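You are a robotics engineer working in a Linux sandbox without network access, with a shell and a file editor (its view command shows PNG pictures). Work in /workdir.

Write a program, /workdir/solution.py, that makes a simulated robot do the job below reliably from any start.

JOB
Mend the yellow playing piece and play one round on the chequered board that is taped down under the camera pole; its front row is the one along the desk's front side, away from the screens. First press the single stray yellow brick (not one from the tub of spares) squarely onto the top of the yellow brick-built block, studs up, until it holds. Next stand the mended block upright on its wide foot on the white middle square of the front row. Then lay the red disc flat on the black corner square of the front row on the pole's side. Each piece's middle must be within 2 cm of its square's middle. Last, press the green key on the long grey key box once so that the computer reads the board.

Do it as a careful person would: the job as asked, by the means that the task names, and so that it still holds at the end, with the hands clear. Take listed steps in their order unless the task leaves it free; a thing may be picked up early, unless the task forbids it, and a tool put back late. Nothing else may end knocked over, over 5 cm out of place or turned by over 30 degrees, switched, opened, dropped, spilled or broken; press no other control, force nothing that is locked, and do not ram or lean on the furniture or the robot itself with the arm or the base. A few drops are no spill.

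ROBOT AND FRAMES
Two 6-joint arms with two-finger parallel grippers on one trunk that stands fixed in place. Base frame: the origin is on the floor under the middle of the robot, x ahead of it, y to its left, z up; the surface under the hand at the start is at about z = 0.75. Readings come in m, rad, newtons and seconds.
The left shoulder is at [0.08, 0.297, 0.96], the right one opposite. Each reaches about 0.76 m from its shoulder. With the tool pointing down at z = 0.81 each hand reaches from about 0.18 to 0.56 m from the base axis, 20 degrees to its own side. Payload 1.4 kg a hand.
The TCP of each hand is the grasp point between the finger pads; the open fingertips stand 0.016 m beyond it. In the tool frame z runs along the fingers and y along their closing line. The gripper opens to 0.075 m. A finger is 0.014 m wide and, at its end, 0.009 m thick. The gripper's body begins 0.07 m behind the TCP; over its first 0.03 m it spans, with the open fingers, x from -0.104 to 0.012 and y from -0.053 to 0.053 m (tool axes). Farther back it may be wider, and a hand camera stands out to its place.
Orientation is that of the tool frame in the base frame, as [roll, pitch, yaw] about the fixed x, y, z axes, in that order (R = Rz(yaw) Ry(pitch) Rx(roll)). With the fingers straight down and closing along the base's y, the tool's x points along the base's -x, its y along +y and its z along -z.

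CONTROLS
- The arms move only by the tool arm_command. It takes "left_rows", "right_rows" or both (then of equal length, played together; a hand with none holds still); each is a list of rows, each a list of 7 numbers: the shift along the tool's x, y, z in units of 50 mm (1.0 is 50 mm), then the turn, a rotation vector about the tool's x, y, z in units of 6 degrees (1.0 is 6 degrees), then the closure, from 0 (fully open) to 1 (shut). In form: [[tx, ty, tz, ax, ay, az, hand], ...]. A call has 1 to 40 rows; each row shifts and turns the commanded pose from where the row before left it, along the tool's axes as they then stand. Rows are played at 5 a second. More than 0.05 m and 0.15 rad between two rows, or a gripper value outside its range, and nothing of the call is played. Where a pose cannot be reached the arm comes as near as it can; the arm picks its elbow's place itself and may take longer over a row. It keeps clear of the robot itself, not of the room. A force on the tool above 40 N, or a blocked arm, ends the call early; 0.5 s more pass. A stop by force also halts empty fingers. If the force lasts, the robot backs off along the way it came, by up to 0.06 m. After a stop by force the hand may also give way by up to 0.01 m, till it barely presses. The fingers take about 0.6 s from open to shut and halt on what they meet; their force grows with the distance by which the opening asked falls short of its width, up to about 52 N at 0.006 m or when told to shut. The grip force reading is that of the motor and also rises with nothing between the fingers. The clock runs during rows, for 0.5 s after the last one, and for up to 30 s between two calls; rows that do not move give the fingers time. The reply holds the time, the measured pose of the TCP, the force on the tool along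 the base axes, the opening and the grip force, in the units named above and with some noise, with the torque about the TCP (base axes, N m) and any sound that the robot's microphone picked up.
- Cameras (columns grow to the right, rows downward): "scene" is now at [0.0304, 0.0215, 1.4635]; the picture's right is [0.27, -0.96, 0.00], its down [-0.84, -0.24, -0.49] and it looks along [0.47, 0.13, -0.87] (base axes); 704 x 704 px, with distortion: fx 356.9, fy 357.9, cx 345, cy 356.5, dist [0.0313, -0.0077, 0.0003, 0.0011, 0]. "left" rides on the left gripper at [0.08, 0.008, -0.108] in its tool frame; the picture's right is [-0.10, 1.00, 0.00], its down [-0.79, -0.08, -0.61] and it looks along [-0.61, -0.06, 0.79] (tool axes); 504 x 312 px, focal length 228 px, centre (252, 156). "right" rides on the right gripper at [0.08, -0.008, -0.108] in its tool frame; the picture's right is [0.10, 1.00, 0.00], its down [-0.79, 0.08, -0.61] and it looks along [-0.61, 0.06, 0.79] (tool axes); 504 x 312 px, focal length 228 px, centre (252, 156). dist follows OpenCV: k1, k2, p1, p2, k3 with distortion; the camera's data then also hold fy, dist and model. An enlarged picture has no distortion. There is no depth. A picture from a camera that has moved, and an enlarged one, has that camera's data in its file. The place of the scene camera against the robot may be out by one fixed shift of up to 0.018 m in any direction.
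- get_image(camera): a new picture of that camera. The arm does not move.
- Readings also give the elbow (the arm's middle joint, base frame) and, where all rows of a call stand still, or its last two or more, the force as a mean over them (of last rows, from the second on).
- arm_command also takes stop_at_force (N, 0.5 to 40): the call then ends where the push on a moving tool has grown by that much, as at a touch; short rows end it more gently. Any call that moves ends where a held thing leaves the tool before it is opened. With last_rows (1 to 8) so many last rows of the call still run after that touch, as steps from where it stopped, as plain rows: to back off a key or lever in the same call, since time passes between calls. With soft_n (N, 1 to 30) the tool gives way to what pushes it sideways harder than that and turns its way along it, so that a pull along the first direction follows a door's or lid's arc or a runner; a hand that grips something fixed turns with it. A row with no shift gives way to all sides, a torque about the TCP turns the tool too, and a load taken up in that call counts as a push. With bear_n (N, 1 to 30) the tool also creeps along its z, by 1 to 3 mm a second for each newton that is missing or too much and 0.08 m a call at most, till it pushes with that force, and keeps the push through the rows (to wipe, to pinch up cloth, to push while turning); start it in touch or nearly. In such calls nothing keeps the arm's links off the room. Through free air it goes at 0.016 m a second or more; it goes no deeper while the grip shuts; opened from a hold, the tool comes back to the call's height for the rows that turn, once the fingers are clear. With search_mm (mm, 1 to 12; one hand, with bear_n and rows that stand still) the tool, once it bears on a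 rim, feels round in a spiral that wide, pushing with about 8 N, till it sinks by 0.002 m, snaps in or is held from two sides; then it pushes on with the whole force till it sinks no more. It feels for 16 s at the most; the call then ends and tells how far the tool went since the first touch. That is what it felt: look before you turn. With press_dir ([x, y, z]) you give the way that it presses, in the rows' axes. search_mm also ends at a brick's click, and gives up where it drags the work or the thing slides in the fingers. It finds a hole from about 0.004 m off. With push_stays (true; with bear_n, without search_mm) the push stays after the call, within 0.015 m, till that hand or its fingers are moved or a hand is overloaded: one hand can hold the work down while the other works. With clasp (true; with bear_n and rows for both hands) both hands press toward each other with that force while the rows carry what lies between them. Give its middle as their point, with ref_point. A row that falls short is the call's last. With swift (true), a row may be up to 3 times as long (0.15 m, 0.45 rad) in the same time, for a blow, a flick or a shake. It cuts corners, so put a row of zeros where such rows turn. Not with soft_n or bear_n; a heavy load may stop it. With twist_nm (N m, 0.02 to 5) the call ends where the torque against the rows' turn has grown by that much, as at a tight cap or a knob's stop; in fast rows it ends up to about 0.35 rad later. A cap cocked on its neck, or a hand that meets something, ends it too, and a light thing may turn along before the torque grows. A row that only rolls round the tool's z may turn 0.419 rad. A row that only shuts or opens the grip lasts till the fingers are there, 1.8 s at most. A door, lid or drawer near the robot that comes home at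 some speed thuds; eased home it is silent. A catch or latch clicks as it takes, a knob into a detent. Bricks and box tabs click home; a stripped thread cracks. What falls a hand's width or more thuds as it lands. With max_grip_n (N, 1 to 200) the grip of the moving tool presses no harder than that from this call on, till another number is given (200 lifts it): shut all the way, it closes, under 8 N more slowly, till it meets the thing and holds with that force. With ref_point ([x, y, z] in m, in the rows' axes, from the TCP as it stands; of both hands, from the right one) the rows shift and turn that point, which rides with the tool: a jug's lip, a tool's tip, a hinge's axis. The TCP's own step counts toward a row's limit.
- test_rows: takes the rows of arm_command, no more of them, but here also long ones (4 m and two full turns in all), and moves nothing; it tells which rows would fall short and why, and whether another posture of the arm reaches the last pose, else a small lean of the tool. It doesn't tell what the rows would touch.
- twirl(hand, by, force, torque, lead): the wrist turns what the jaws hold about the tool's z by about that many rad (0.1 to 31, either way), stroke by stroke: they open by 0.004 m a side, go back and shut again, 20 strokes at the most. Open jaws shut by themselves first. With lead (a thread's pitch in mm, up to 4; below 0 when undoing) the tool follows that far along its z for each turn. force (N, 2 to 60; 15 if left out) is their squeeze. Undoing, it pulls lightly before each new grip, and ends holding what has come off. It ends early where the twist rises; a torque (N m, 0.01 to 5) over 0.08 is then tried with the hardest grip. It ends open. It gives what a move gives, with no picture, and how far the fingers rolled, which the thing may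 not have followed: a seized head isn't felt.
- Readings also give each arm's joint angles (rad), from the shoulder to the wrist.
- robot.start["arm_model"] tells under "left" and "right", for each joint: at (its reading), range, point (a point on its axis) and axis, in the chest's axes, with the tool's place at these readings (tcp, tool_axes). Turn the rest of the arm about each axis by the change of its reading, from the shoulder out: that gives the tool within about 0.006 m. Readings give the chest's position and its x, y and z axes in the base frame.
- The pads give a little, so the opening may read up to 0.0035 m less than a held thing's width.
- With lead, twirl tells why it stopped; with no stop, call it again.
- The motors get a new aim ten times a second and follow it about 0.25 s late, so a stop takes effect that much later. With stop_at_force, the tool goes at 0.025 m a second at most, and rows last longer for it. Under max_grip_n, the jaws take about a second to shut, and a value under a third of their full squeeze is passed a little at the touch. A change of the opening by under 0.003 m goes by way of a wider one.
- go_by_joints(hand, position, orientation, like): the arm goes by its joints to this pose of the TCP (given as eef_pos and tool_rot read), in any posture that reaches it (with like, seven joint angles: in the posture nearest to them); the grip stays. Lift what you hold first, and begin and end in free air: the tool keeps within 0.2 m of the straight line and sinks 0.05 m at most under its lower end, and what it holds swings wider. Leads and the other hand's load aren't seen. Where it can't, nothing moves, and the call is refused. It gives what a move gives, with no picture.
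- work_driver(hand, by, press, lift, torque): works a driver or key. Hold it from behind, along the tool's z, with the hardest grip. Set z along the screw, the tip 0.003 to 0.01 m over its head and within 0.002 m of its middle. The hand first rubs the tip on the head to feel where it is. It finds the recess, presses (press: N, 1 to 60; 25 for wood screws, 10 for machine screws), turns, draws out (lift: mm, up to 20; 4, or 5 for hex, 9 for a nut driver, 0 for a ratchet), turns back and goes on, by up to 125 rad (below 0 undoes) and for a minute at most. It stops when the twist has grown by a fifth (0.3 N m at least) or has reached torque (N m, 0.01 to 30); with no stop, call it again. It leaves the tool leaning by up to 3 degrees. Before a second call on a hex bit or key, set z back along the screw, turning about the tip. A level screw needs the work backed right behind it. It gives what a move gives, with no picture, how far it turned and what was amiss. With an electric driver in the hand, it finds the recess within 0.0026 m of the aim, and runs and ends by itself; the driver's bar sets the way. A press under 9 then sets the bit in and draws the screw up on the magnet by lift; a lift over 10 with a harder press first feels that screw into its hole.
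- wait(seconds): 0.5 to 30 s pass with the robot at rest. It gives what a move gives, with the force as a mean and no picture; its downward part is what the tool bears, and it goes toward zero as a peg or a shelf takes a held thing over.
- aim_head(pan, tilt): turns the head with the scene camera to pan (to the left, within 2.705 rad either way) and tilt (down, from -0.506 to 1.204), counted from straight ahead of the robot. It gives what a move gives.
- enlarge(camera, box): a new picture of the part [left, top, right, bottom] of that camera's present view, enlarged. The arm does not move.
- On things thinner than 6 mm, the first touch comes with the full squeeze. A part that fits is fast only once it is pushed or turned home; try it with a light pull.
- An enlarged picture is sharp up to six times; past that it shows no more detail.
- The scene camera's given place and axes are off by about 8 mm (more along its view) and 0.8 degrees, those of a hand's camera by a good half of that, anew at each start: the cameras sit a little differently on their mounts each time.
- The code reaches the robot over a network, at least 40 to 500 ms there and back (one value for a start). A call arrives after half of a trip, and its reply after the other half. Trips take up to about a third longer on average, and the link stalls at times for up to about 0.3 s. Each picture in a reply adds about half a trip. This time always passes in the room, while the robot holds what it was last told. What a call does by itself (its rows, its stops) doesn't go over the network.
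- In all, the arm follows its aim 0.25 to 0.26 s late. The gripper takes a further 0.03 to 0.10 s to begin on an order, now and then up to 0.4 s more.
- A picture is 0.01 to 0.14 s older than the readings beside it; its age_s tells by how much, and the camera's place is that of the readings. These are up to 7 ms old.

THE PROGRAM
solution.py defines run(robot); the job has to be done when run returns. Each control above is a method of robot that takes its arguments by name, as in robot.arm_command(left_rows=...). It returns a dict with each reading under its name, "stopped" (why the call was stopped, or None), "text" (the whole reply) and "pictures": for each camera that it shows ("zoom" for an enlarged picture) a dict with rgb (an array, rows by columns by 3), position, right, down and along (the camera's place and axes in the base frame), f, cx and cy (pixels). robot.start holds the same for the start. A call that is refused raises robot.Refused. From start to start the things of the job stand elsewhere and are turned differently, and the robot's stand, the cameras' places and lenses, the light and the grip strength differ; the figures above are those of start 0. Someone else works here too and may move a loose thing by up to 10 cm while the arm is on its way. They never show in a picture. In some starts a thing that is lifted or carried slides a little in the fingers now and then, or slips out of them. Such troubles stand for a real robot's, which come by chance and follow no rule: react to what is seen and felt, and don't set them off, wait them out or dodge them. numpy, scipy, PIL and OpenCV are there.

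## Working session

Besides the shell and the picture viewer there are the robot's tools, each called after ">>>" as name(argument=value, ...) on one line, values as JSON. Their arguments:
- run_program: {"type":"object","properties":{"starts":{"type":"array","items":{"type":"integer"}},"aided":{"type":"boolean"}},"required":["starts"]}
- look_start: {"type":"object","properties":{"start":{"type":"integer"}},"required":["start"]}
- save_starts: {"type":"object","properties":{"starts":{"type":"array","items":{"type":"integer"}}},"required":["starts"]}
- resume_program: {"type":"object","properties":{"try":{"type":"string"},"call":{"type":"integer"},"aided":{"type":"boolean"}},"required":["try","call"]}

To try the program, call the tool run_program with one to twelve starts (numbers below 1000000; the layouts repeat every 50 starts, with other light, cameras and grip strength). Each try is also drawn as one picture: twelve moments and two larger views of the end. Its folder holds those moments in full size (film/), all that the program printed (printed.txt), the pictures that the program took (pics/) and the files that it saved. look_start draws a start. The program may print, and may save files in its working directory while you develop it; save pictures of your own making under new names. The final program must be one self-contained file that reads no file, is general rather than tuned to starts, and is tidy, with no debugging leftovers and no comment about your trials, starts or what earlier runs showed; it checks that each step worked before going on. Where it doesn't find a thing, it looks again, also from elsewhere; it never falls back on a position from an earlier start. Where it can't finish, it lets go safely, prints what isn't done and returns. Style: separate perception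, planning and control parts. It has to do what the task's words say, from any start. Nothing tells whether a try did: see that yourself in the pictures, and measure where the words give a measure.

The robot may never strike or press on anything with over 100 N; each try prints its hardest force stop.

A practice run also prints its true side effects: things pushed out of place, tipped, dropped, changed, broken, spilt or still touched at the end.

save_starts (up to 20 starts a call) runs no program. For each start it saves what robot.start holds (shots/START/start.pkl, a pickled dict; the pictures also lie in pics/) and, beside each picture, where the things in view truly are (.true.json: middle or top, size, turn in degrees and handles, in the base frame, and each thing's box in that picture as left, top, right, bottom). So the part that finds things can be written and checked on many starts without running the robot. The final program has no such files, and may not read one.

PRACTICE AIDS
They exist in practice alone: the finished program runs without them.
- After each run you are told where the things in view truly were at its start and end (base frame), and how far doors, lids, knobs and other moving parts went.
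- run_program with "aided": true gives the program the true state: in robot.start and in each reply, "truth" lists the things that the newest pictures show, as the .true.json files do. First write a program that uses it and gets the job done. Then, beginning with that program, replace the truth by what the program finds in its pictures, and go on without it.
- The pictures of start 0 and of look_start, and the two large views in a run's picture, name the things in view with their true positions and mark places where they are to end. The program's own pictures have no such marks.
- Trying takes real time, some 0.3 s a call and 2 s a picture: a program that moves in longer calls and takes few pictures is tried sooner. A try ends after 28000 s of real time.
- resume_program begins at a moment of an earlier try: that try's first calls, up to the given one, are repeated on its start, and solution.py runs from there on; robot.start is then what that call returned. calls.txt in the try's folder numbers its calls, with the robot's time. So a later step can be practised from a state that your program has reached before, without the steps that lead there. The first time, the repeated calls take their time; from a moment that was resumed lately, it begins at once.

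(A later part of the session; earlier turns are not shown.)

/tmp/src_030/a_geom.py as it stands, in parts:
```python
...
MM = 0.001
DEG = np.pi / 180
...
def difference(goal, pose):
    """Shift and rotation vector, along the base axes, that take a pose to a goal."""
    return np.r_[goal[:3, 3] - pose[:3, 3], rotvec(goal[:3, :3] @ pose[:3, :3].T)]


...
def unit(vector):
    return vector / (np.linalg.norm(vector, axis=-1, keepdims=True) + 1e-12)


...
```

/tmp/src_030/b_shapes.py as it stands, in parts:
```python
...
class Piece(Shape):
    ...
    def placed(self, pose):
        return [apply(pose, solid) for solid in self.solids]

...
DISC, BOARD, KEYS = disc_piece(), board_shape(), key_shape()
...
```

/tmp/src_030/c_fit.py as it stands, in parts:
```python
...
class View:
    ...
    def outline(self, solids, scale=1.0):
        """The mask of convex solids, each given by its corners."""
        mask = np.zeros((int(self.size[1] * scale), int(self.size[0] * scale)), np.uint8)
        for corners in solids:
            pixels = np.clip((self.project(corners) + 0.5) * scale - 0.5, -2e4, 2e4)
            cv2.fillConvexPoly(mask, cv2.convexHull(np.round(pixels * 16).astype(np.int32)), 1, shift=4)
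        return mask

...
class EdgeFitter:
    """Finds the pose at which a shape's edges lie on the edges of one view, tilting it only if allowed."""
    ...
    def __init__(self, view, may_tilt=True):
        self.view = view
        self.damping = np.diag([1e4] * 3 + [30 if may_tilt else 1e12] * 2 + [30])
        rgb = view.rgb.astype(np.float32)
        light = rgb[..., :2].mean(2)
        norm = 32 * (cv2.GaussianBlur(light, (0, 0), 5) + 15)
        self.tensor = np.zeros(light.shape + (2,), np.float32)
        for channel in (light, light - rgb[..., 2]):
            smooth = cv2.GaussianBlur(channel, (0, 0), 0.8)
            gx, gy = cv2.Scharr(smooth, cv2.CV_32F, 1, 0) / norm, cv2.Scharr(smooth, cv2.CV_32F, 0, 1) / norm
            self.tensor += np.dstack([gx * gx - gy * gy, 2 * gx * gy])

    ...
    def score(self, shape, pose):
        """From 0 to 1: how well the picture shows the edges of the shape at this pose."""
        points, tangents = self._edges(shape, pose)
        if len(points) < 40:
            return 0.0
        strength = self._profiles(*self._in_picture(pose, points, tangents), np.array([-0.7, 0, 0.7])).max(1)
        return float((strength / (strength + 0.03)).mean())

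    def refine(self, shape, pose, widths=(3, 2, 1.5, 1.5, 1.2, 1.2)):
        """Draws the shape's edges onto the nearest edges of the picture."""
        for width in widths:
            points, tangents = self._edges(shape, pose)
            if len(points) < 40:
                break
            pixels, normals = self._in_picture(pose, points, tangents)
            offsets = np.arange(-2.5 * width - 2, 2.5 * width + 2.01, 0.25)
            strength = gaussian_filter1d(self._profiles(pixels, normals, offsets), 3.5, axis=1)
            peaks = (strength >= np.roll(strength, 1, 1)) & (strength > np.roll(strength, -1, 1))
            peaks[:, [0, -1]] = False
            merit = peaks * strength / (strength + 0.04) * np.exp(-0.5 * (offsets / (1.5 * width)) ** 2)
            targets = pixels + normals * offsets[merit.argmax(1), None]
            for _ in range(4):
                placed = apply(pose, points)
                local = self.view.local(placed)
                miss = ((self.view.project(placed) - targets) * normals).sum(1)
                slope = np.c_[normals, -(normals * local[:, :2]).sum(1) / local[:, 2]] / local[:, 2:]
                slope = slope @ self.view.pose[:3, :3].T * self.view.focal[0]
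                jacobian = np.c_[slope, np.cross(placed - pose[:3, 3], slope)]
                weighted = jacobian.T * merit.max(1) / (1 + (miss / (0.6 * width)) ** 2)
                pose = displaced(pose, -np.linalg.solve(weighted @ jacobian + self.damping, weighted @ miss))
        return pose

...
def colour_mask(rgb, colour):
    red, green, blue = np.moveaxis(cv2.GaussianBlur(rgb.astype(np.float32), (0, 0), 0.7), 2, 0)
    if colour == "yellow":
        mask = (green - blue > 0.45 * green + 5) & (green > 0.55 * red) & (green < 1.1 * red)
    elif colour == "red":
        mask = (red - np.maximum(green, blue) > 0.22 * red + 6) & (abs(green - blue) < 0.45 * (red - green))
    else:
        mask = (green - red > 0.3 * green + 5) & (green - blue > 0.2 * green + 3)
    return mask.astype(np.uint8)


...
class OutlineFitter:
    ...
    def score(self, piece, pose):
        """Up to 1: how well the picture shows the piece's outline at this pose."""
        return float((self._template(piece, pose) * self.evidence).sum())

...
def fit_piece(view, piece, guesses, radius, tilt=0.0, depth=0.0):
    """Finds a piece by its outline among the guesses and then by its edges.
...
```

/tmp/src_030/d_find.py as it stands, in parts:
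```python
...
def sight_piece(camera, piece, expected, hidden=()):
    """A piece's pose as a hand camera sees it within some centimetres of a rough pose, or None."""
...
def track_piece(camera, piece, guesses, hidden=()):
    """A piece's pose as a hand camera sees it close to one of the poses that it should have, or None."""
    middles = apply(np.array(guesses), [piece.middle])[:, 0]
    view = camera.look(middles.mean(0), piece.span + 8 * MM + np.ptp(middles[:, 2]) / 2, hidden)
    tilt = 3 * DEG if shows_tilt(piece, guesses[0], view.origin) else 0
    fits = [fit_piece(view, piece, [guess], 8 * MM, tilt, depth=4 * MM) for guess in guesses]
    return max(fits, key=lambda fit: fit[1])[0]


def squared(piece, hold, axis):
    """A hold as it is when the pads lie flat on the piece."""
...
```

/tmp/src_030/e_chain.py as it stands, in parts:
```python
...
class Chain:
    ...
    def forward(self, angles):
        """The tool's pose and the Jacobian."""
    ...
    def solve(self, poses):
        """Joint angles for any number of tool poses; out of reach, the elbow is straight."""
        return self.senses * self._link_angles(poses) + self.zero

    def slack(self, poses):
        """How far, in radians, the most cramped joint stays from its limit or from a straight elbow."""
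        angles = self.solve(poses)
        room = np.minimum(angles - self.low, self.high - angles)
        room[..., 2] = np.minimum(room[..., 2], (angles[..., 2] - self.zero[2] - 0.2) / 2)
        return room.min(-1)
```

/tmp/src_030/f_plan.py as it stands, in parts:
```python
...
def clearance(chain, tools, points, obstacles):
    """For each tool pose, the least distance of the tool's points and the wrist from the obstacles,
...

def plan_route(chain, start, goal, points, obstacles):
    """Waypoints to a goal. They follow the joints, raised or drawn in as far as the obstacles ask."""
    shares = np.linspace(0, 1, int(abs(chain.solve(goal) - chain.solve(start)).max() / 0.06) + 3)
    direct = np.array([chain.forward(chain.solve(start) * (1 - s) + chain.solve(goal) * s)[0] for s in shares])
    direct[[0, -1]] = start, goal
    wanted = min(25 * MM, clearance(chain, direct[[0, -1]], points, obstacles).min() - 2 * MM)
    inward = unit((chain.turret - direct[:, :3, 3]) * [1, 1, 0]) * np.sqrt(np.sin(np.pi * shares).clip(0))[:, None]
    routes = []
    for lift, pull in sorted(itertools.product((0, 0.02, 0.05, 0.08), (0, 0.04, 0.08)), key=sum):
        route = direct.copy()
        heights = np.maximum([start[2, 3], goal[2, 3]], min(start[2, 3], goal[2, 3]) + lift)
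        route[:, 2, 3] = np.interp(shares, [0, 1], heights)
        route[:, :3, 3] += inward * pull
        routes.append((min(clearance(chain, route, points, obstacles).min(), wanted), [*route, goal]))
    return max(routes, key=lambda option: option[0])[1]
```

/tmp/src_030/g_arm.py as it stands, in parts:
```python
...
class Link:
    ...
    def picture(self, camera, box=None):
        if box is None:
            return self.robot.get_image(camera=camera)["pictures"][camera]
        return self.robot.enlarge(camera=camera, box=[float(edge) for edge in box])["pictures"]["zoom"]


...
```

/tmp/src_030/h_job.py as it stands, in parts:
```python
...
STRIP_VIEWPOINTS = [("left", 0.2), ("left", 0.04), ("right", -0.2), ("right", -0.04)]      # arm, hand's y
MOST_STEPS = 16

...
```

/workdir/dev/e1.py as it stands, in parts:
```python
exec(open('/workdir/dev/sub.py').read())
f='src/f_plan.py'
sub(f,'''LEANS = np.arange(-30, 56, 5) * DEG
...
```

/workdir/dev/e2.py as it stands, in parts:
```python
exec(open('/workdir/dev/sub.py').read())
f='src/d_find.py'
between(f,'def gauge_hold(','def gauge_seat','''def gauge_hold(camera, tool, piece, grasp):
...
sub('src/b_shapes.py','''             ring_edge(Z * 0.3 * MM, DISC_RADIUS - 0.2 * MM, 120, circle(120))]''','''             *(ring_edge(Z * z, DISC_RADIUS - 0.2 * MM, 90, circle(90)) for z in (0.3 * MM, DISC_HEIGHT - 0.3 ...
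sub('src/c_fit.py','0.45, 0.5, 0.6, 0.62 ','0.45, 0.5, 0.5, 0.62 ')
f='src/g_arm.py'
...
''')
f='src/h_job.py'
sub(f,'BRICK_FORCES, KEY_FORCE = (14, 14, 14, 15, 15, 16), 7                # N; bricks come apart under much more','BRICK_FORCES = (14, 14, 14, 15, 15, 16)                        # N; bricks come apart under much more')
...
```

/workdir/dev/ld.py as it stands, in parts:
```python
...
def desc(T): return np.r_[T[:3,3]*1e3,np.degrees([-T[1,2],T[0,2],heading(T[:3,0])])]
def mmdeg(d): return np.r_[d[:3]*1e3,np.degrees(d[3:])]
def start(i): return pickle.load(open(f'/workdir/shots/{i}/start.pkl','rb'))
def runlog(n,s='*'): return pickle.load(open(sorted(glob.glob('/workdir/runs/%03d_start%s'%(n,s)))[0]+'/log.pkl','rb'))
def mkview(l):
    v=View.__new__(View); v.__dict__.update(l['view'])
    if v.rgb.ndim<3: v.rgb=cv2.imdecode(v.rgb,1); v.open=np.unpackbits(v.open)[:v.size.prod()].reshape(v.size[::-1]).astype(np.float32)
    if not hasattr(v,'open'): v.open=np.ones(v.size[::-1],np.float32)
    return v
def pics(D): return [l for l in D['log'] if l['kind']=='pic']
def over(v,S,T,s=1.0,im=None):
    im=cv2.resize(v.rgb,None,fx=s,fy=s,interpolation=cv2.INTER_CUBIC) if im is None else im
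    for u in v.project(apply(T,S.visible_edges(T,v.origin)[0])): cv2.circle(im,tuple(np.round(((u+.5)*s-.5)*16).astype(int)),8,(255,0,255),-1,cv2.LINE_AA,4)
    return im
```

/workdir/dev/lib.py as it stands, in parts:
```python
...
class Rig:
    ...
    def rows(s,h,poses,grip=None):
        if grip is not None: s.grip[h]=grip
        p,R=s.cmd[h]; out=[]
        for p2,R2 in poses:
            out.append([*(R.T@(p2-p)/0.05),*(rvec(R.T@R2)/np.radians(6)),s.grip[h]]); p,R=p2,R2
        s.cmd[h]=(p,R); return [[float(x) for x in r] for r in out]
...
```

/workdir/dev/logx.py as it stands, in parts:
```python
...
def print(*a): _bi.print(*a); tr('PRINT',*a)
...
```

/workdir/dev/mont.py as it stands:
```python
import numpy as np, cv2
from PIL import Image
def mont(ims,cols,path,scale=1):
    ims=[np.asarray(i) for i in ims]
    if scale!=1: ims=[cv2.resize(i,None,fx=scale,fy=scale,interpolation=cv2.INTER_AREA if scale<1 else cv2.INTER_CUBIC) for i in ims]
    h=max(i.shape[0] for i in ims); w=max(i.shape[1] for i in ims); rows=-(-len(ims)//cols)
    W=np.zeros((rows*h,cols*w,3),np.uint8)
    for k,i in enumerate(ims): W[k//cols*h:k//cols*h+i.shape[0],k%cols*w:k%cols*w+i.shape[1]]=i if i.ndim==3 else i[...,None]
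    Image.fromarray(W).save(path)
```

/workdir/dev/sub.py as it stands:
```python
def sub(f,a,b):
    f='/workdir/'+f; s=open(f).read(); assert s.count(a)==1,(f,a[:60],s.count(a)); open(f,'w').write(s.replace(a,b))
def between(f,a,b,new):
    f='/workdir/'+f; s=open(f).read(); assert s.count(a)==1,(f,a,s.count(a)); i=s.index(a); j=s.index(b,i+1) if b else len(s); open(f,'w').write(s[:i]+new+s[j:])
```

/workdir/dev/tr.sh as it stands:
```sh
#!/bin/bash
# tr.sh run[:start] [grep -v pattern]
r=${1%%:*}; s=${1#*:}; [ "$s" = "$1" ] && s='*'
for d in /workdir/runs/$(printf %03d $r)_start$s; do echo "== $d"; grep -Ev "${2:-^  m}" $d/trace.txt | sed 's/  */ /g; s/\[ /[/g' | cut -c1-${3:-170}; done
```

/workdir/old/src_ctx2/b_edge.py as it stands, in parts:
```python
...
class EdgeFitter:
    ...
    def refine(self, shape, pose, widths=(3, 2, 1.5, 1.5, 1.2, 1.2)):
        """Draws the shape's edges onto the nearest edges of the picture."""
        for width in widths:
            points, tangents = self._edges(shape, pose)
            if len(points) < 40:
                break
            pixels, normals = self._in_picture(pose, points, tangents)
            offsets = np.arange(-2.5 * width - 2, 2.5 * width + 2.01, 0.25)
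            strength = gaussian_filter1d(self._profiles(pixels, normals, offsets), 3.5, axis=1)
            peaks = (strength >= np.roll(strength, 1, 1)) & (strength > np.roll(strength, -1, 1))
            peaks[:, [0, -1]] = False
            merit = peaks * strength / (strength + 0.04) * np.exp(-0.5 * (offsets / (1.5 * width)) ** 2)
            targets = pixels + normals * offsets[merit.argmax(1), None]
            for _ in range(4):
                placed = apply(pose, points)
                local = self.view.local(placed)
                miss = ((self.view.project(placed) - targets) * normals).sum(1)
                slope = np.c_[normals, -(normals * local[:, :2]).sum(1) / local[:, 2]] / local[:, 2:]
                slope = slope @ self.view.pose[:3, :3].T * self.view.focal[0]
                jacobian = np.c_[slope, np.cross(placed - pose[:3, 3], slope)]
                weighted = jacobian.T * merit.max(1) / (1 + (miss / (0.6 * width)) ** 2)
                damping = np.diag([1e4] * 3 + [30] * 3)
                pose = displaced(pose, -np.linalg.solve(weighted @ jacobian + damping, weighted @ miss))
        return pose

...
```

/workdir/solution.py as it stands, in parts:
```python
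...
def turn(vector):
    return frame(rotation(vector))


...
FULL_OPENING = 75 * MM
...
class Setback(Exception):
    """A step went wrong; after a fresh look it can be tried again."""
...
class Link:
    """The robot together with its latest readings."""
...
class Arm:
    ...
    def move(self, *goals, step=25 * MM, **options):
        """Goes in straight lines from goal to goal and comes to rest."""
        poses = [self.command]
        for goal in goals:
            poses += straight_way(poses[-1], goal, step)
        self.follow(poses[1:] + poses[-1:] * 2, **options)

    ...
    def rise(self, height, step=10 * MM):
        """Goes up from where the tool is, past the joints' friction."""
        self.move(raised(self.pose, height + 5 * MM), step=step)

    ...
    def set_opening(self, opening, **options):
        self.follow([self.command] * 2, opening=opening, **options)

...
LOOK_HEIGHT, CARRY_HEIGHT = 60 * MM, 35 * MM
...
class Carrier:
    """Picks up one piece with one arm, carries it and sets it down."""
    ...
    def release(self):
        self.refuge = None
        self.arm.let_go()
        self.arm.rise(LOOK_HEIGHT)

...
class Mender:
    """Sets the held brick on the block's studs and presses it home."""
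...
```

```bash
cd /workdir; cat dev/w.py | head -40; dev/tr.sh 30:32 'zzz' 200 | sed -n '/m110 r/,/m112/p;/m131 r/,/explain/p' | cut -c1-220; python3 dev/w.py 30:32 41,42,48,49 2 1.5
```

```text
# python3 w.py run[:start] sel cols scale [nofits] [fullsize]: montage of logged views with fits
import pickle,sys,glob; sys.path.insert(0,'/workdir/dev'); from mont import *
ims=[]
for spec in sys.argv[1].split('+'):
  for d in sorted(glob.glob("/workdir/runs/%03d_start%s"%(int(spec.split(":")[0]),(spec.split(":")+["*"])[1]))):
    P=[l for l in pickle.load(open(d+'/log.pkl','rb'))['log'] if l['kind']=='pic']
    sel=sys.argv[2].split(',') if len(sys.argv)>2 and sys.argv[2] else None
    if sel: sel=[x for s in sel for x in ([str(i) for i in range(int(s.split('-')[0]),int(s.split('-')[1])+1)] if '-' in s else [s])]
    for k,l in enumerate(P):
      if sel is None or l['tag'] in sel or str(k) in sel:
        im=cv2.imdecode(l['view']['rgb'],1)
        if (len(sys.argv)<=5 or sys.argv[5]=='f') and l['fits']:
            f=max(l['fits'],key=lambda f:f[0])
            for u in f[3]: cv2.circle(im,tuple(np.round(np.clip(u,-999,999)*16).astype(int)),6 if im.shape[0]<400 else 20,(0,90,255),-1,cv2.LINE_AA,4)
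        if im.shape[0]>312: im=cv2.resize(im,(312,312),interpolation=cv2.INTER_AREA) if len(sys.argv)<=6 else im
        cv2.putText(im,'s%s p%d %s %s'%(d.split('start')[1],k,l['tag'][:11],' '.join('%.2f'%f[0] for f in l['fits'])),(4,16),0,0.5,(0,255,255),1); ims.append(im)
mont(ims,int(sys.argv[3]) if len(sys.argv)>3 else 4,'/workdir/dev/m1.png',float(sys.argv[4]) if len(sys.argv)>4 else 0.8)
 m110 r run_in<straddle t208 [472.7 -11.4 767.5] F2.4 op63.0 
 p42 track_piece DISC NONE ['0.58']
PRINT Setback: the disc is not where it was
 m112 r rise<recover t211 [470.4 -14. 824.5] F-3.5 op63.0 
 m131 r rise<recover t252 [487.9 -15.2 834.9] F-0.7 op63.0 (row 3: joint 4 at its end (1 is at the shoulder); short by 0.011 m and 0.0 rad)
PRINT Setback: the right arm cannot go there
 m132 r travel<park t254 [489.2 -14.5 848.7] F-0.9 op63.0 (row 1: joint 4 at its end (1 is at the shoulder); short by 0.017 m and 0.0 rad)
PRINT Setback: the right arm cannot go there
 m133 r travel<park t255 [488.1 -15. 856.9] F0.4 op63.0 (row 1: joint 4 at its end (1 is at the shoulder); short by 0.018 m and 0.0 rad)
PRINT Setback: the right arm cannot go there
 m134 r travel<park t256 [484. -16.8 857.4] F-2.8 op63.0 (row 1: joint 4 at its end (1 is at the shoulder); short by 0.019 m and 0.0 rad)
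PRINT Setback: the right arm cannot go there
 m135 r travel<park t263 [257.8 -377.5 971.9] F-2.9 op63.0 
 p51 find_pieces BRICK NONE ['0.64', '0.55', '0.55', '0.53']
 p51 find_pieces BLOCK NONE ['0.48', '0.41', '0.42', '0.45']
 p51 find_pieces e101 o0.82 up1.0 MENDED 0.65 [660.5 9.4 751.6 0. 0. 58.4]
 p52 find_pieces e67 o0.90 up1.0 DISC 0.89 [469.8 18.1 765.6 0. -0. -0.1]
explain_fits mended block [659.3 9.4 753. -0. 0. 58.4]; disc [479.4 18.5 750. 0. -0. -0.1]
```

View /workdir/dev/m1.png

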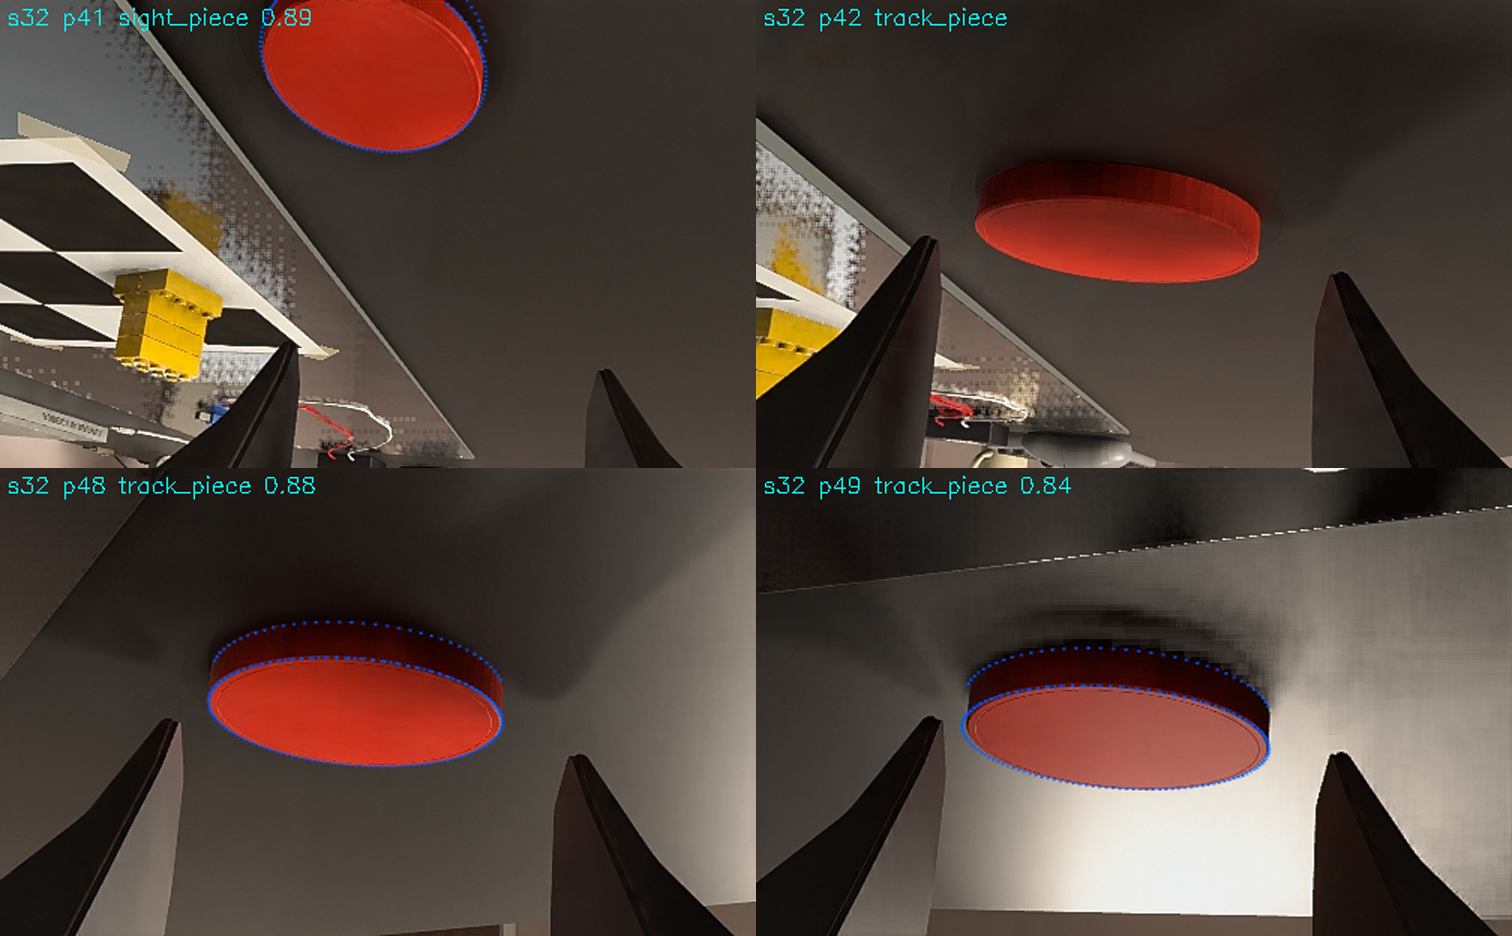

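```bash
cd /workdir; python3 dev/w.py 30:74 15,16,17,18 2 1.5; dev/tr.sh 30:74 '^  m|is_taped' 200 | sed -n '/PRINT Setback/,/LOADED/p' | grep -v "find_pieces" | head -40
```

```text
PRINT Setback: the block is not where it was
explain_fits block [456. 255.5 750. -0. -0. 21.5]; brick [570.9 200.5 750. 0. 0. 44.6]; disc [264.2 -61.1 750. 0. 0. -0.1]
plan_transfer brick left m1.07 w16 hold [0. 28.6 0. ] goal [456. 255.5 778.8 -0. -0. 21.5]
 p24 sight_piece e80 o0.89 up1.0 BRICK 0.76 [565.3 180.7 756.4 -2.4 -1.8 43. ]
 p25 track_piece e112 o0.92 up1.0 BRICK 0.76 [566.3 182.2 754. -0.6 -1.6 43.5]
 p26 track_piece e104 o0.90 up1.0 BRICK 0.77 [565.1 181.1 754.1 -1.2 -1.5 43.3]
 p27 track_piece e103 o0.90 up1.0 BRICK 0.77 [565.6 181.4 754.5 -1.3 -1.7 43.3]
 p28 track_piece e78 o0.85 up1.0 BRICK 0.78 [565.4 181.6 754. -1. -1.5 43.4]
 p29 gauge_hold edges BRICK 0.80 [563.9 183.9 783.5 -0.2 0.3 42.7]
gauge_hold [-3.3 0. -21.1 0. 28.6 -0. ]
 p30 gauge_hold edges BRICK 0.80 [463.6 258.2 800.2 0.7 0.9 21.1]
gauge_hold [-3.3 0. -21. 0. 28.7 -0. ]
 p32 sight_piece e208 o0.90 up1.0 BLOCK 0.73 [452. 239.4 755.1 -0.1 -2.4 20.4]
 p33 gauge_hold edges BRICK 0.78 [450.6 239.8 797.1 0.4 -2.5 20. ]
gauge_hold [-3.3 0. -21. 0. 28.6 -0. ]
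 p34 track_piece e258 o0.92 up1.0 BLOCK 0.77 [451.6 236. 755.2 -0.6 -2. 20. ]
 p35 track_piece e264 o0.91 up1.0 BLOCK 0.79 [451.5 236.3 755.1 -0.6 -2.1 20. ]
 p36 gauge_seat edges BRICK 0.76 [458. 236.2 782.9 -0.6 -3.4 19.5]
 p36 gauge_seat e275 o0.92 up1.0 BLOCK 0.79 [455.4 235.6 754.5 -1. -2.3 20.1]
gauge_seat [0.2 -1. 1.2 -0. -1.2 -0.7]
 p37 gauge_hold edges BRICK 0.76 [454.1 238.1 790.2 -0.2 -2.2 19.7]
gauge_hold [-2. -0.3 -22.9 0. 28.1 -0. ]
 p38 track_piece e252 o0.91 up1.0 BLOCK 0.78 [451.4 237.5 755.8 -0.8 -2. 20.5]
 p39 track_piece e261 o0.91 up1.0 BLOCK 0.78 [451.2 237. 755.2 -0.7 -1.9 20.6]
 p40 gauge_seat edges BRICK 0.78 [453.8 237.9 783.6 -0.7 -2.2 20.6]
 p40 gauge_seat e293 o0.92 up1.0 BLOCK 0.79 [451.9 237. 754.9 -1. -2.1 20.6]
gauge_seat [0.4 -0.4 1.2 0.2 -0.2 -0.1]
LOADED w16 F17.4/1.8 corr [-0.3 0.6 0. 0. 0. 0.3] SNAP
```

View /workdir/dev/m1.png

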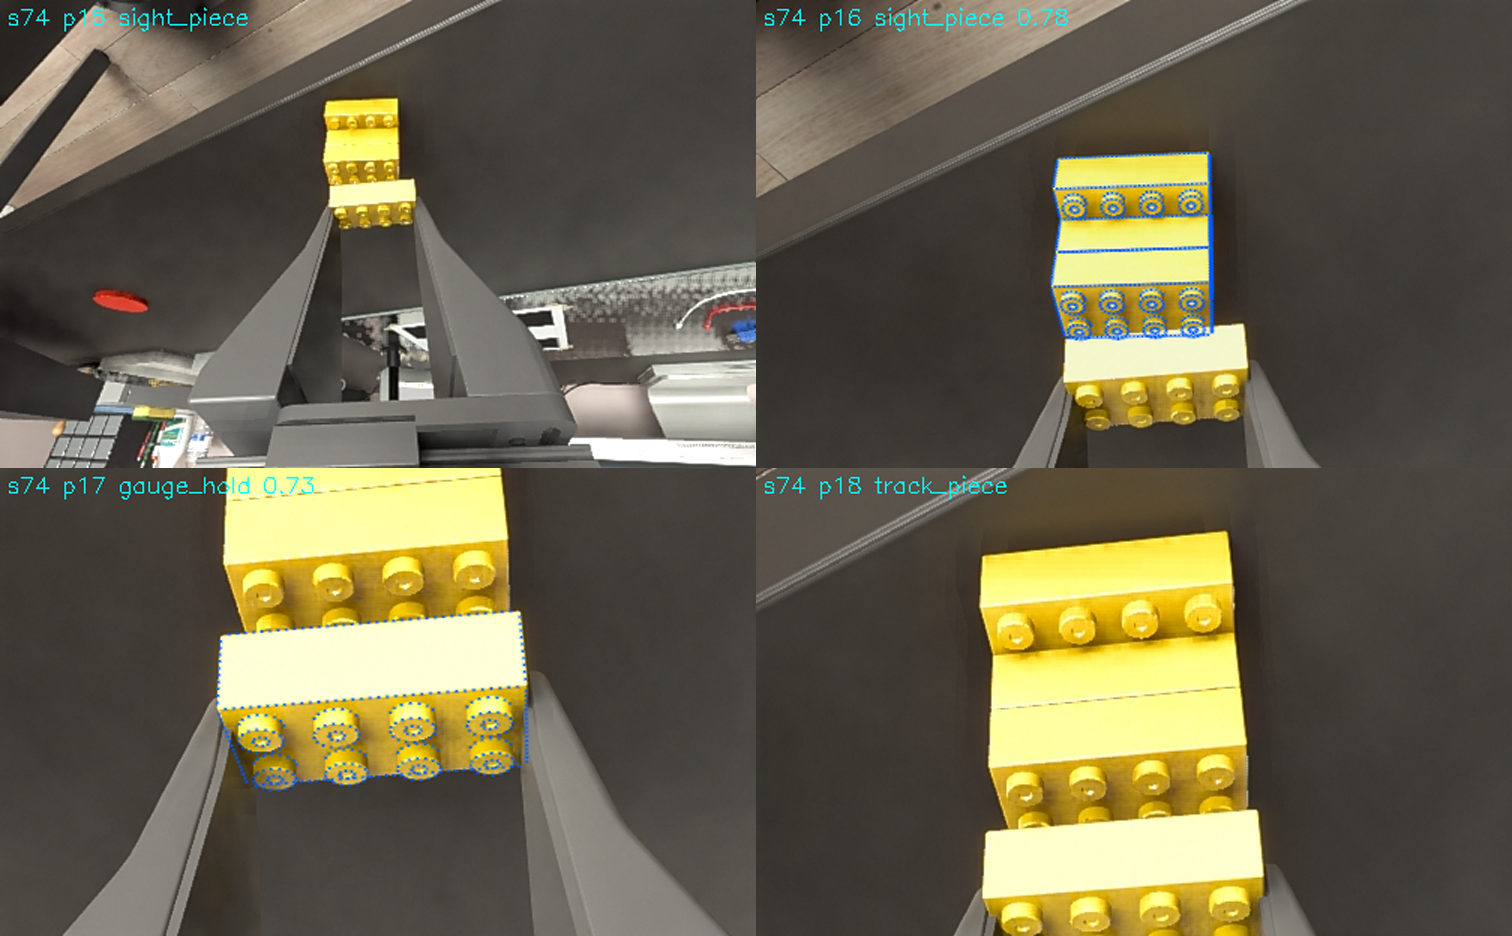

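```bash
cd /workdir; cat > dev/t22.py <<'EOF'
exec(open('/workdir/dev/ld.py').read())
def one(d):
    H=np.zeros((2,6,13)); worst=[]
    for l in pics(pickle.load(open(d+'/log.pkl','rb'))):
        fs=[f for f in l['fits'] if f[2] in('BRICK','BLOCK','MENDED') and f[0]>0.65]
        if not fs or l['tag'] in('find_pieces',) : continue
        v=mkview(l); f=max(fs,key=lambda f:f[0]); m=v.outline(globals()[f[2]].placed(f[1]))
        ins=(cv2.erode(m,np.ones((7,7),np.uint8))>0)&(v.open>0)
        g=cv2.GaussianBlur(v.rgb.astype(np.float32),(0,0),.7); y=colour_mask(v.rgb,'yellow')>0
        out=(cv2.dilate(m|y.astype(np.uint8),np.ones((25,25),np.uint8))==0)&(v.open>0)
        for k,s in enumerate((ins,out)):
            p=g[s]; H[k]+=np.histogram2d(p[:,1],p[:,1]-p[:,2],[[0,100,160,200,230,245,256],[-300,10,20,30,40,50,60,70,80,90,100,120,140,300]])[0]
        if ins.sum()>100: worst.append((y[ins].mean(),d[5:],l['i'],l['tag']))
    return H,sorted(worst)[:1]
from multiprocessing import Pool
with Pool(2) as p: R=p.map(one,sorted(glob.glob('runs/02[679]_*')+glob.glob('runs/030*')),1)
H=sum(r[0] for r in R); print('g-b bins <10,20,...100,120,140,>'); print((H[0]/1000).round().astype(int)); print((H[1]/1000).round().astype(int))
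for w in sorted(w for r in R for w in r[1])[:12]: print(w)
EOF
python3 dev/t22.py
```

```text
g-b bins <10,20,...100,120,140,>
[[  98  372  878 1414 1898 2340 2354 2074 1707 1008    0    0    0]
 [   1    2    6   17   32   48   73  104  157  366 1780  946  591]
 [   0    1    1    3    4    5    5    7   11   18   57   94 1515]
 [   0    0    1    1    1    1    2    3    5    9   31  157  719]
 [   0    0    0    0    0    4    4    3    2    2    8   59  133]
 [   0    0    0    6   11    0    0    1    1    2    6   13   62]]
[[106158   1272    141      6      0      0      0      0      0      0      0      0      0]
 [  1636   1261   1096     67      0      0      0      0      0      0      0      0      0]
 [   816    694    258    298      1      0      0      0      0      0      0      0      0]
 [   270    237     94    172      2      0      0      0      0      0      0      0      0]
 [    71     57     53     10      1      0      0      0      0      0      0      0      0]
 [    66     24     30      2      0      0      0      0      2      3      2      0      0]]
(np.float64(0.46119887240040425), '030_start74', 13, 'gauge_hold')
(np.float64(0.686582637638457), '027_start52', 48, 'gauge_hold')
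(np.float64(0.7516552231486022), '026_start8', 18, 'gauge_hold')
(np.float64(0.7705508355370506), '030_start61', 15, 'gauge_hold')
(np.float64(0.7726569012742647), '027_start17', 15, 'gauge_hold')
(np.float64(0.7974143263639738), '029_start27', 60, 'gauge_hold')
(np.float64(0.8222805045585113), '027_start27', 52, 'gauge_hold')
(np.float64(0.8251602564102564), '027_start34', 88, 'track_piece')
(np.float64(0.8366232675346493), '026_start19', 39, 'track_piece')
(np.float64(0.8468971680723901), '027_start18', 49, 'gauge_hold')
(np.float64(0.8486053576360122), '027_start19', 37, 'gauge_hold')
(np.float64(0.8570399341292713), '026_start38', 24, 'gauge_hold')
```

```bash
cd /workdir; cat > /tmp/e3.py <<'EOF'
exec(open('/workdir/dev/sub.py').read())
c='src/c_fit.py'
sub(c,'''        self.view = view
        self.damping = np.diag([1e4] * 3 + [30 if may_tilt else 1e12] * 2 + [30])
''','''        self.view, self.may_tilt = view, may_tilt
''')
sub(c,'''        """Draws the shape's edges onto the nearest edges of the picture."""
''','''        """Draws the shape's edges onto the nearest edges of the picture."""
        may_turn = [self.may_tilt, self.may_tilt, shape is not DISC]
        damping = np.diag(np.r_[[1e4] * 3, np.where(may_turn, 30, 1e12)])
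''')
sub(c,'weighted @ jacobian + self.damping','weighted @ jacobian + damping')
sub(c,'''        mask = (green - blue > 0.45 * green + 5) & (green > 0.55 * red) & (green < 1.1 * red)
''','''        least = np.interp(green, [0, 200, 240], [5, 95, 55])       # overexposed yellow is pale
        mask = (green - blue > least) & (green > 0.55 * red) & (green < 1.1 * red)
''')
d='src/d_find.py'
sub(d,'''    """A piece's pose as a hand camera sees it close to one of the poses that it should have, or None."""
''','''    """A piece's pose as a hand camera sees it close to one of the guesses or else farther off, or None."""
''')
sub(d,'''    return max(fits, key=lambda fit: fit[1])[0]


def squared''','''    pose, _ = max(fits, key=lambda fit: fit[1])
    return sight_piece(camera, piece, guesses[0], hidden) if pose is None else pose


def squared''')
between('src/f_plan.py','def plan_route(',None,'''def plan_route(chain, start, goal, points, obstacles):
    """Waypoints to a goal. They follow the joints, raised or drawn in as far as the obstacles ask."""
    shares = np.linspace(0, 1, int(abs(chain.solve(goal) - chain.solve(start)).max() / 0.06) + 3)
    direct = np.array([chain.forward(chain.solve(start) * (1 - s) + chain.solve(goal) * s)[0] for s in shares])
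    direct[[0, -1]] = start, goal
    inward = unit((chain.turret - direct[:, :3, 3]) * [1, 1, 0]) * np.sqrt(np.sin(np.pi * shares).clip(0))[:, None]
    routes = []
    for lift, pull in sorted(itertools.product((0, 0.02, 0.05, 0.08), (0, 0.04, 0.08)), key=sum):
        route = direct.copy()
        heights = np.maximum([start[2, 3], goal[2, 3]], min(start[2, 3], goal[2, 3]) + lift)
        route[:, 2, 3] = np.interp(shares, [0, 1], heights)
        route[:, :3, 3] += inward * pull
        routes.append(route)
    room = lambda poses: np.array([clearance(chain, poses, points, obstacles).min(), 0.1 * chain.slack(poses).min()])
    wanted = np.minimum([25 * MM, 3 * MM], room(direct[[0, -1]]) - 2 * MM)
    return [*max([*routes, direct], key=lambda route: np.minimum(room(route), wanted).sum()), goal]
''')
sub('src/h_job.py','MOST_STEPS = 16','MOST_STEPS = 24')
EOF
python3 /tmp/e3.py; cat > dev/t23.py <<'EOF'
exec(open('/workdir/dev/ld.py').read())
# disc fits: logged against new
def one(d):
    out=[]
    for l in pics(pickle.load(open(d+'/log.pkl','rb'))):
        if l['cam']=='scene' or l['tag'] not in('sight_piece','track_piece'): continue
        for what,name,a,kw in l['calls']:
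            if what=='fit_piece' and name=='DISC':
                v=mkview(l); T,e=fit_piece(v,DISC,*a,**kw); O=[f for f in l['fits'] if f[2]==name]
                if T is None or not O: out.append('%s p%d %s %s'%(d[5:],l['i'],bool(O),T is not None)); continue
                dd=mmdeg(difference(T,O[-1][1])); s=EdgeFitter(v).score(DISC,T)
                if np.linalg.norm(dd[:3])>1.5 or abs(s-O[-1][0])>0.03: out.append('%s p%d %s %.2f->%.2f %s'%(d[5:],l['i'],l['tag'],O[-1][0],s,dd))
    return out
from multiprocessing import Pool
with Pool(2) as p: R=p.map(one,sorted(glob.glob('runs/029_*')+glob.glob('runs/030*')),1)
print('\n'.join(x for o in R for x in o))
EOF
python3 dev/t23.py
```

```text
030_start32 p42 False False
030_start32 p49 track_piece 0.84->0.85 [-1.3  2.2 -0.8 -0.2  0.1 -7.3]
030_start32 p57 track_piece 0.82->0.82 [ 2.  -1.2 -0.9  2.3 -0.1 52.4]
```

```bash
cd /workdir; cat > /tmp/d1.py <<'EOF'
exec(open('/workdir/dev/ld.py').read())
P=pics(runlog(30,32)); l=P[42]; v=mkview(l); what,name,a,kw=l['calls'][0]; g=a[0][0]; print(desc(g),a[1:],kw)
ims=[over(v,DISC,g,1.5)]
for tilt,depth,rad in((3*DEG,4*MM,8*MM),(6*DEG,8*MM,8*MM),(3*DEG,12*MM,8*MM),(6*DEG,12*MM,16*MM)):
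    T,e=fit_piece(v,DISC,[g],rad,tilt,depth); print(tilt/DEG,depth,None if T is None else (desc(T),e,EdgeFitter(v).score(DISC,T),mmdeg(difference(T,g)),np.linalg.norm(T[:3,3]-v.origin)-np.linalg.norm(g[:3,3]-v.origin)))
ims.append(over(v,DISC,T,1.5))
mont(ims,2,'/workdir/dev/m1.png',1)
print(desc(P[41]['tool']),desc(l['tool']))
EOF
python3 /tmp/d1.py
```

```text
[480.   -6.7 744.6   1.4  -1.2   5. ] (0.008, 0.05235987755982989) {'depth': 0.004}
3.0 0.004 None
6.0 0.008 (array([486.6,  -4.8, 741.8,  -0.1,   3.6,   5.1]), 30.2979450697482, 0.8038880428156344, array([ 6.6,  1.9, -2.7, -1.5,  4.8,  0.1]), np.float64(0.0069367897839960335))
3.0 0.012 (array([486.6,  -4.8, 741.9,  -0.1,   3.6,   4.9]), 30.633745749904428, 0.8024881242434179, array([ 6.6,  1.9, -2.7, -1.5,  4.8, -0.1]), np.float64(0.006904320738234576))
6.0 0.012 (array([486.6,  -4.8, 741.8,  -0.1,   3.6,   5.1]), 29.482295426870564, 0.803903101386536, array([ 6.6,  1.9, -2.7, -1.5,  4.8,  0.1]), np.float64(0.006938081071693053))
[ 470.7   11.5  826.8  -18.4   31.6 -150.2] [ 472.7  -11.4  767.5  -22.2   30.8 -145.5]
```

View /workdir/dev/m1.png

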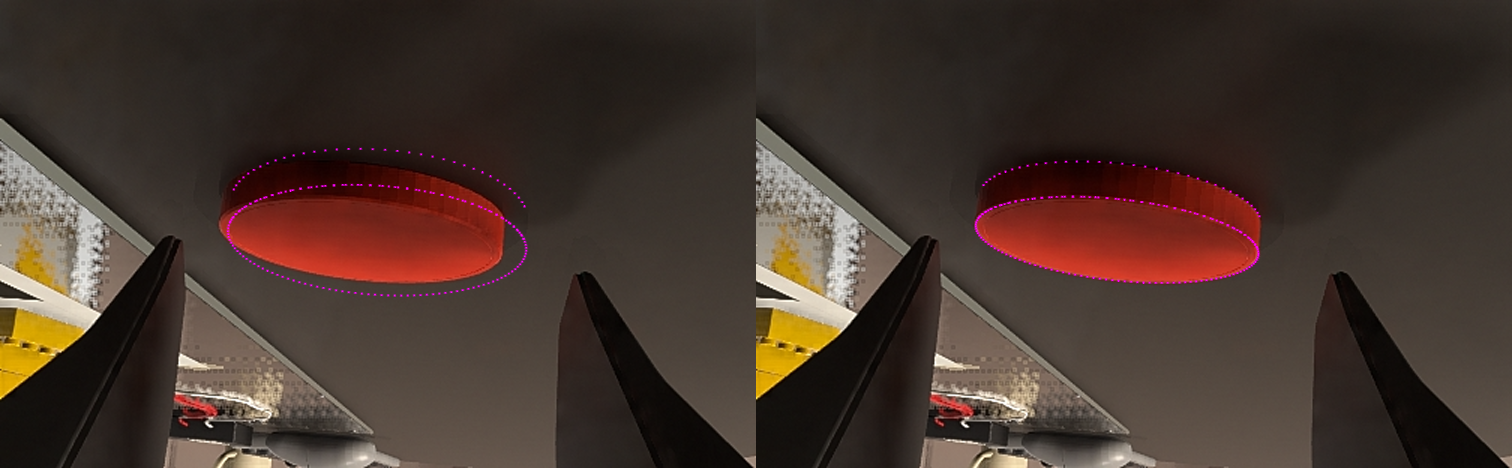

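```bash
cd /workdir; cat dev/rs.py; cat > dev/mkf.py <<'EOF'
# mkf.py start:scenario ... : builds solution.py with injected faults (practice only)
import sys,pickle,glob,numpy as np,subprocess
T={}
for a in sys.argv[1:]:
    s,sc=a.split(':'); S=pickle.load(open('/workdir/shots/%s/start.pkl'%s,'rb')); T[sc+'@'+s]=list(map(float,np.r_[S['left_eef_pos'],S['right_eef_pos']]))
open('/workdir/dev/xf_gen.py','w').write('_TABLE=%r\n'%T+open('/workdir/dev/xf.py').read())
subprocess.run('cd /workdir; cat src/*.py dev/xf_gen.py dev/logx.py > solution.py',shell=True)
EOF
cat > dev/xf.py <<'EOF'
_SC={}
_run0=run
def run(robot):
    k=np.r_[robot.start['left_eef_pos'],robot.start['right_eef_pos']]
    name=min(_TABLE,key=lambda n:np.linalg.norm(k-_TABLE[n])); print('SCENARIO',name); _SC['todo']=name.split('@')[0].split('+')
    _run0(robot)
def _take(prefix):
    for s in _SC['todo']:
        if s.startswith(prefix): _SC['todo'].remove(s); print('INJECT',s); return s
_holds=Mender.holds
def holds(self):
    if _take('hang'):
        self.arm.rise(13*MM,step=5*MM); raise Setback('injected')
    return _holds(self)
Mender.holds=holds
_seat=Mender.seat_brick
def seat_brick(self):
    _seat(self)
    if _take('loose'):
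        self.carrier.release(); raise Setback('injected')
Mender.seat_brick=seat_brick
_co=Carrier.carry_over
def carry_over(self,goal,obstacles,height=CARRY_HEIGHT):
    s=_take('slip'+self.piece.name[:2])
    if not s:
        s=_take('tip'+self.piece.name[:2])
        if not s: return _co(self,goal,obstacles,height)
        # drop it tipped by so many degrees about the tool's y
        a=float(s[5:]); self.arm.move(self.arm.command@turn(Y*a*DEG)); self.arm.set_opening(self.grasp.width+20*MM); self.arm.rise(20*MM); self.arm.closure=1.0
        raise Setback('injected')
    _SC['slip']=(self.arm,float(s[6:])/100,self.grasp.width); return _co(self,goal,obstacles,height)
Carrier.carry_over=carry_over
_act0=Link.act
def act(self,control,**k):
    if 'slip' not in _SC: return _act0(self,control,**k)
    arm,share,w=_SC.pop('slip'); key=arm.side+'_rows'; rows=k[key]; n=int(share*(len(rows)-2)); rows=rows[:n+2]
    for r in rows[n:]: r[6]=1-(w+10*MM)/FULL_OPENING
    k[key]=rows; r=dict(_act0(self,control,**k)); r['stopped']='injected slip'; _act0(self,'arm_command',**{key:[[0]*6+[rows[-1][6]]]}); return r
Link.act=act
EOF
python3 dev/mkf.py 0:hang 3:loose 9:slipbr50 12:slipme50 14:slipdi70 16:slipme20 20:tipme40 28:tipbr45 29:slipbr95 36:slipme90 && python3 -c "import ast;ast.parse(open('solution.py').read())"; python3 - <<'EOF'
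import pickle,glob,numpy as np
for s in (0,22,36):
    S=pickle.load(open('/workdir/shots/%d/start.pkl'%s,'rb'))
    for d in glob.glob('/workdir/runs/030_start%d'%s): print(S['left_eef_pos'],pickle.load(open(d+'/log.pkl','rb'))['start']['left_eef_pos'])
EOF
```

```text
# resume helper: restore(robot, run, start, time) -> link, arm, log pics
def restore(robot,n,s,t,side='left'):
    import pickle,glob,types
    D=pickle.load(open(glob.glob('/workdir/runs/%03d_start%s'%(n,s))[0]+'/log.pkl','rb'))
    class R:
        start=D['start']
        def __getattr__(self,k): return getattr(robot,k)
    link=Link(R()); arm=Arm(link,side)
    for l in D['log']:
        if l['kind']=='move' and l['r']['time']<=t+0.01 and side+'_rows' in l['args']:
            for row in l['args'][side+'_rows']:
                arm.command=arm.command@frame(rotation(np.array(row[3:6])*ROW_TURN),np.array(row[:3])*ROW_SHIFT); arm.closure=row[6]
    link.act('wait',seconds=0.5)
    return link,arm,[l for l in D['log'] if l['kind']=='pic']
[0.299, 0.1473, 0.9658] [0.299, 0.1473, 0.9658]
[0.3217, 0.2232, 0.9446] [0.3217, 0.2232, 0.9446]
```

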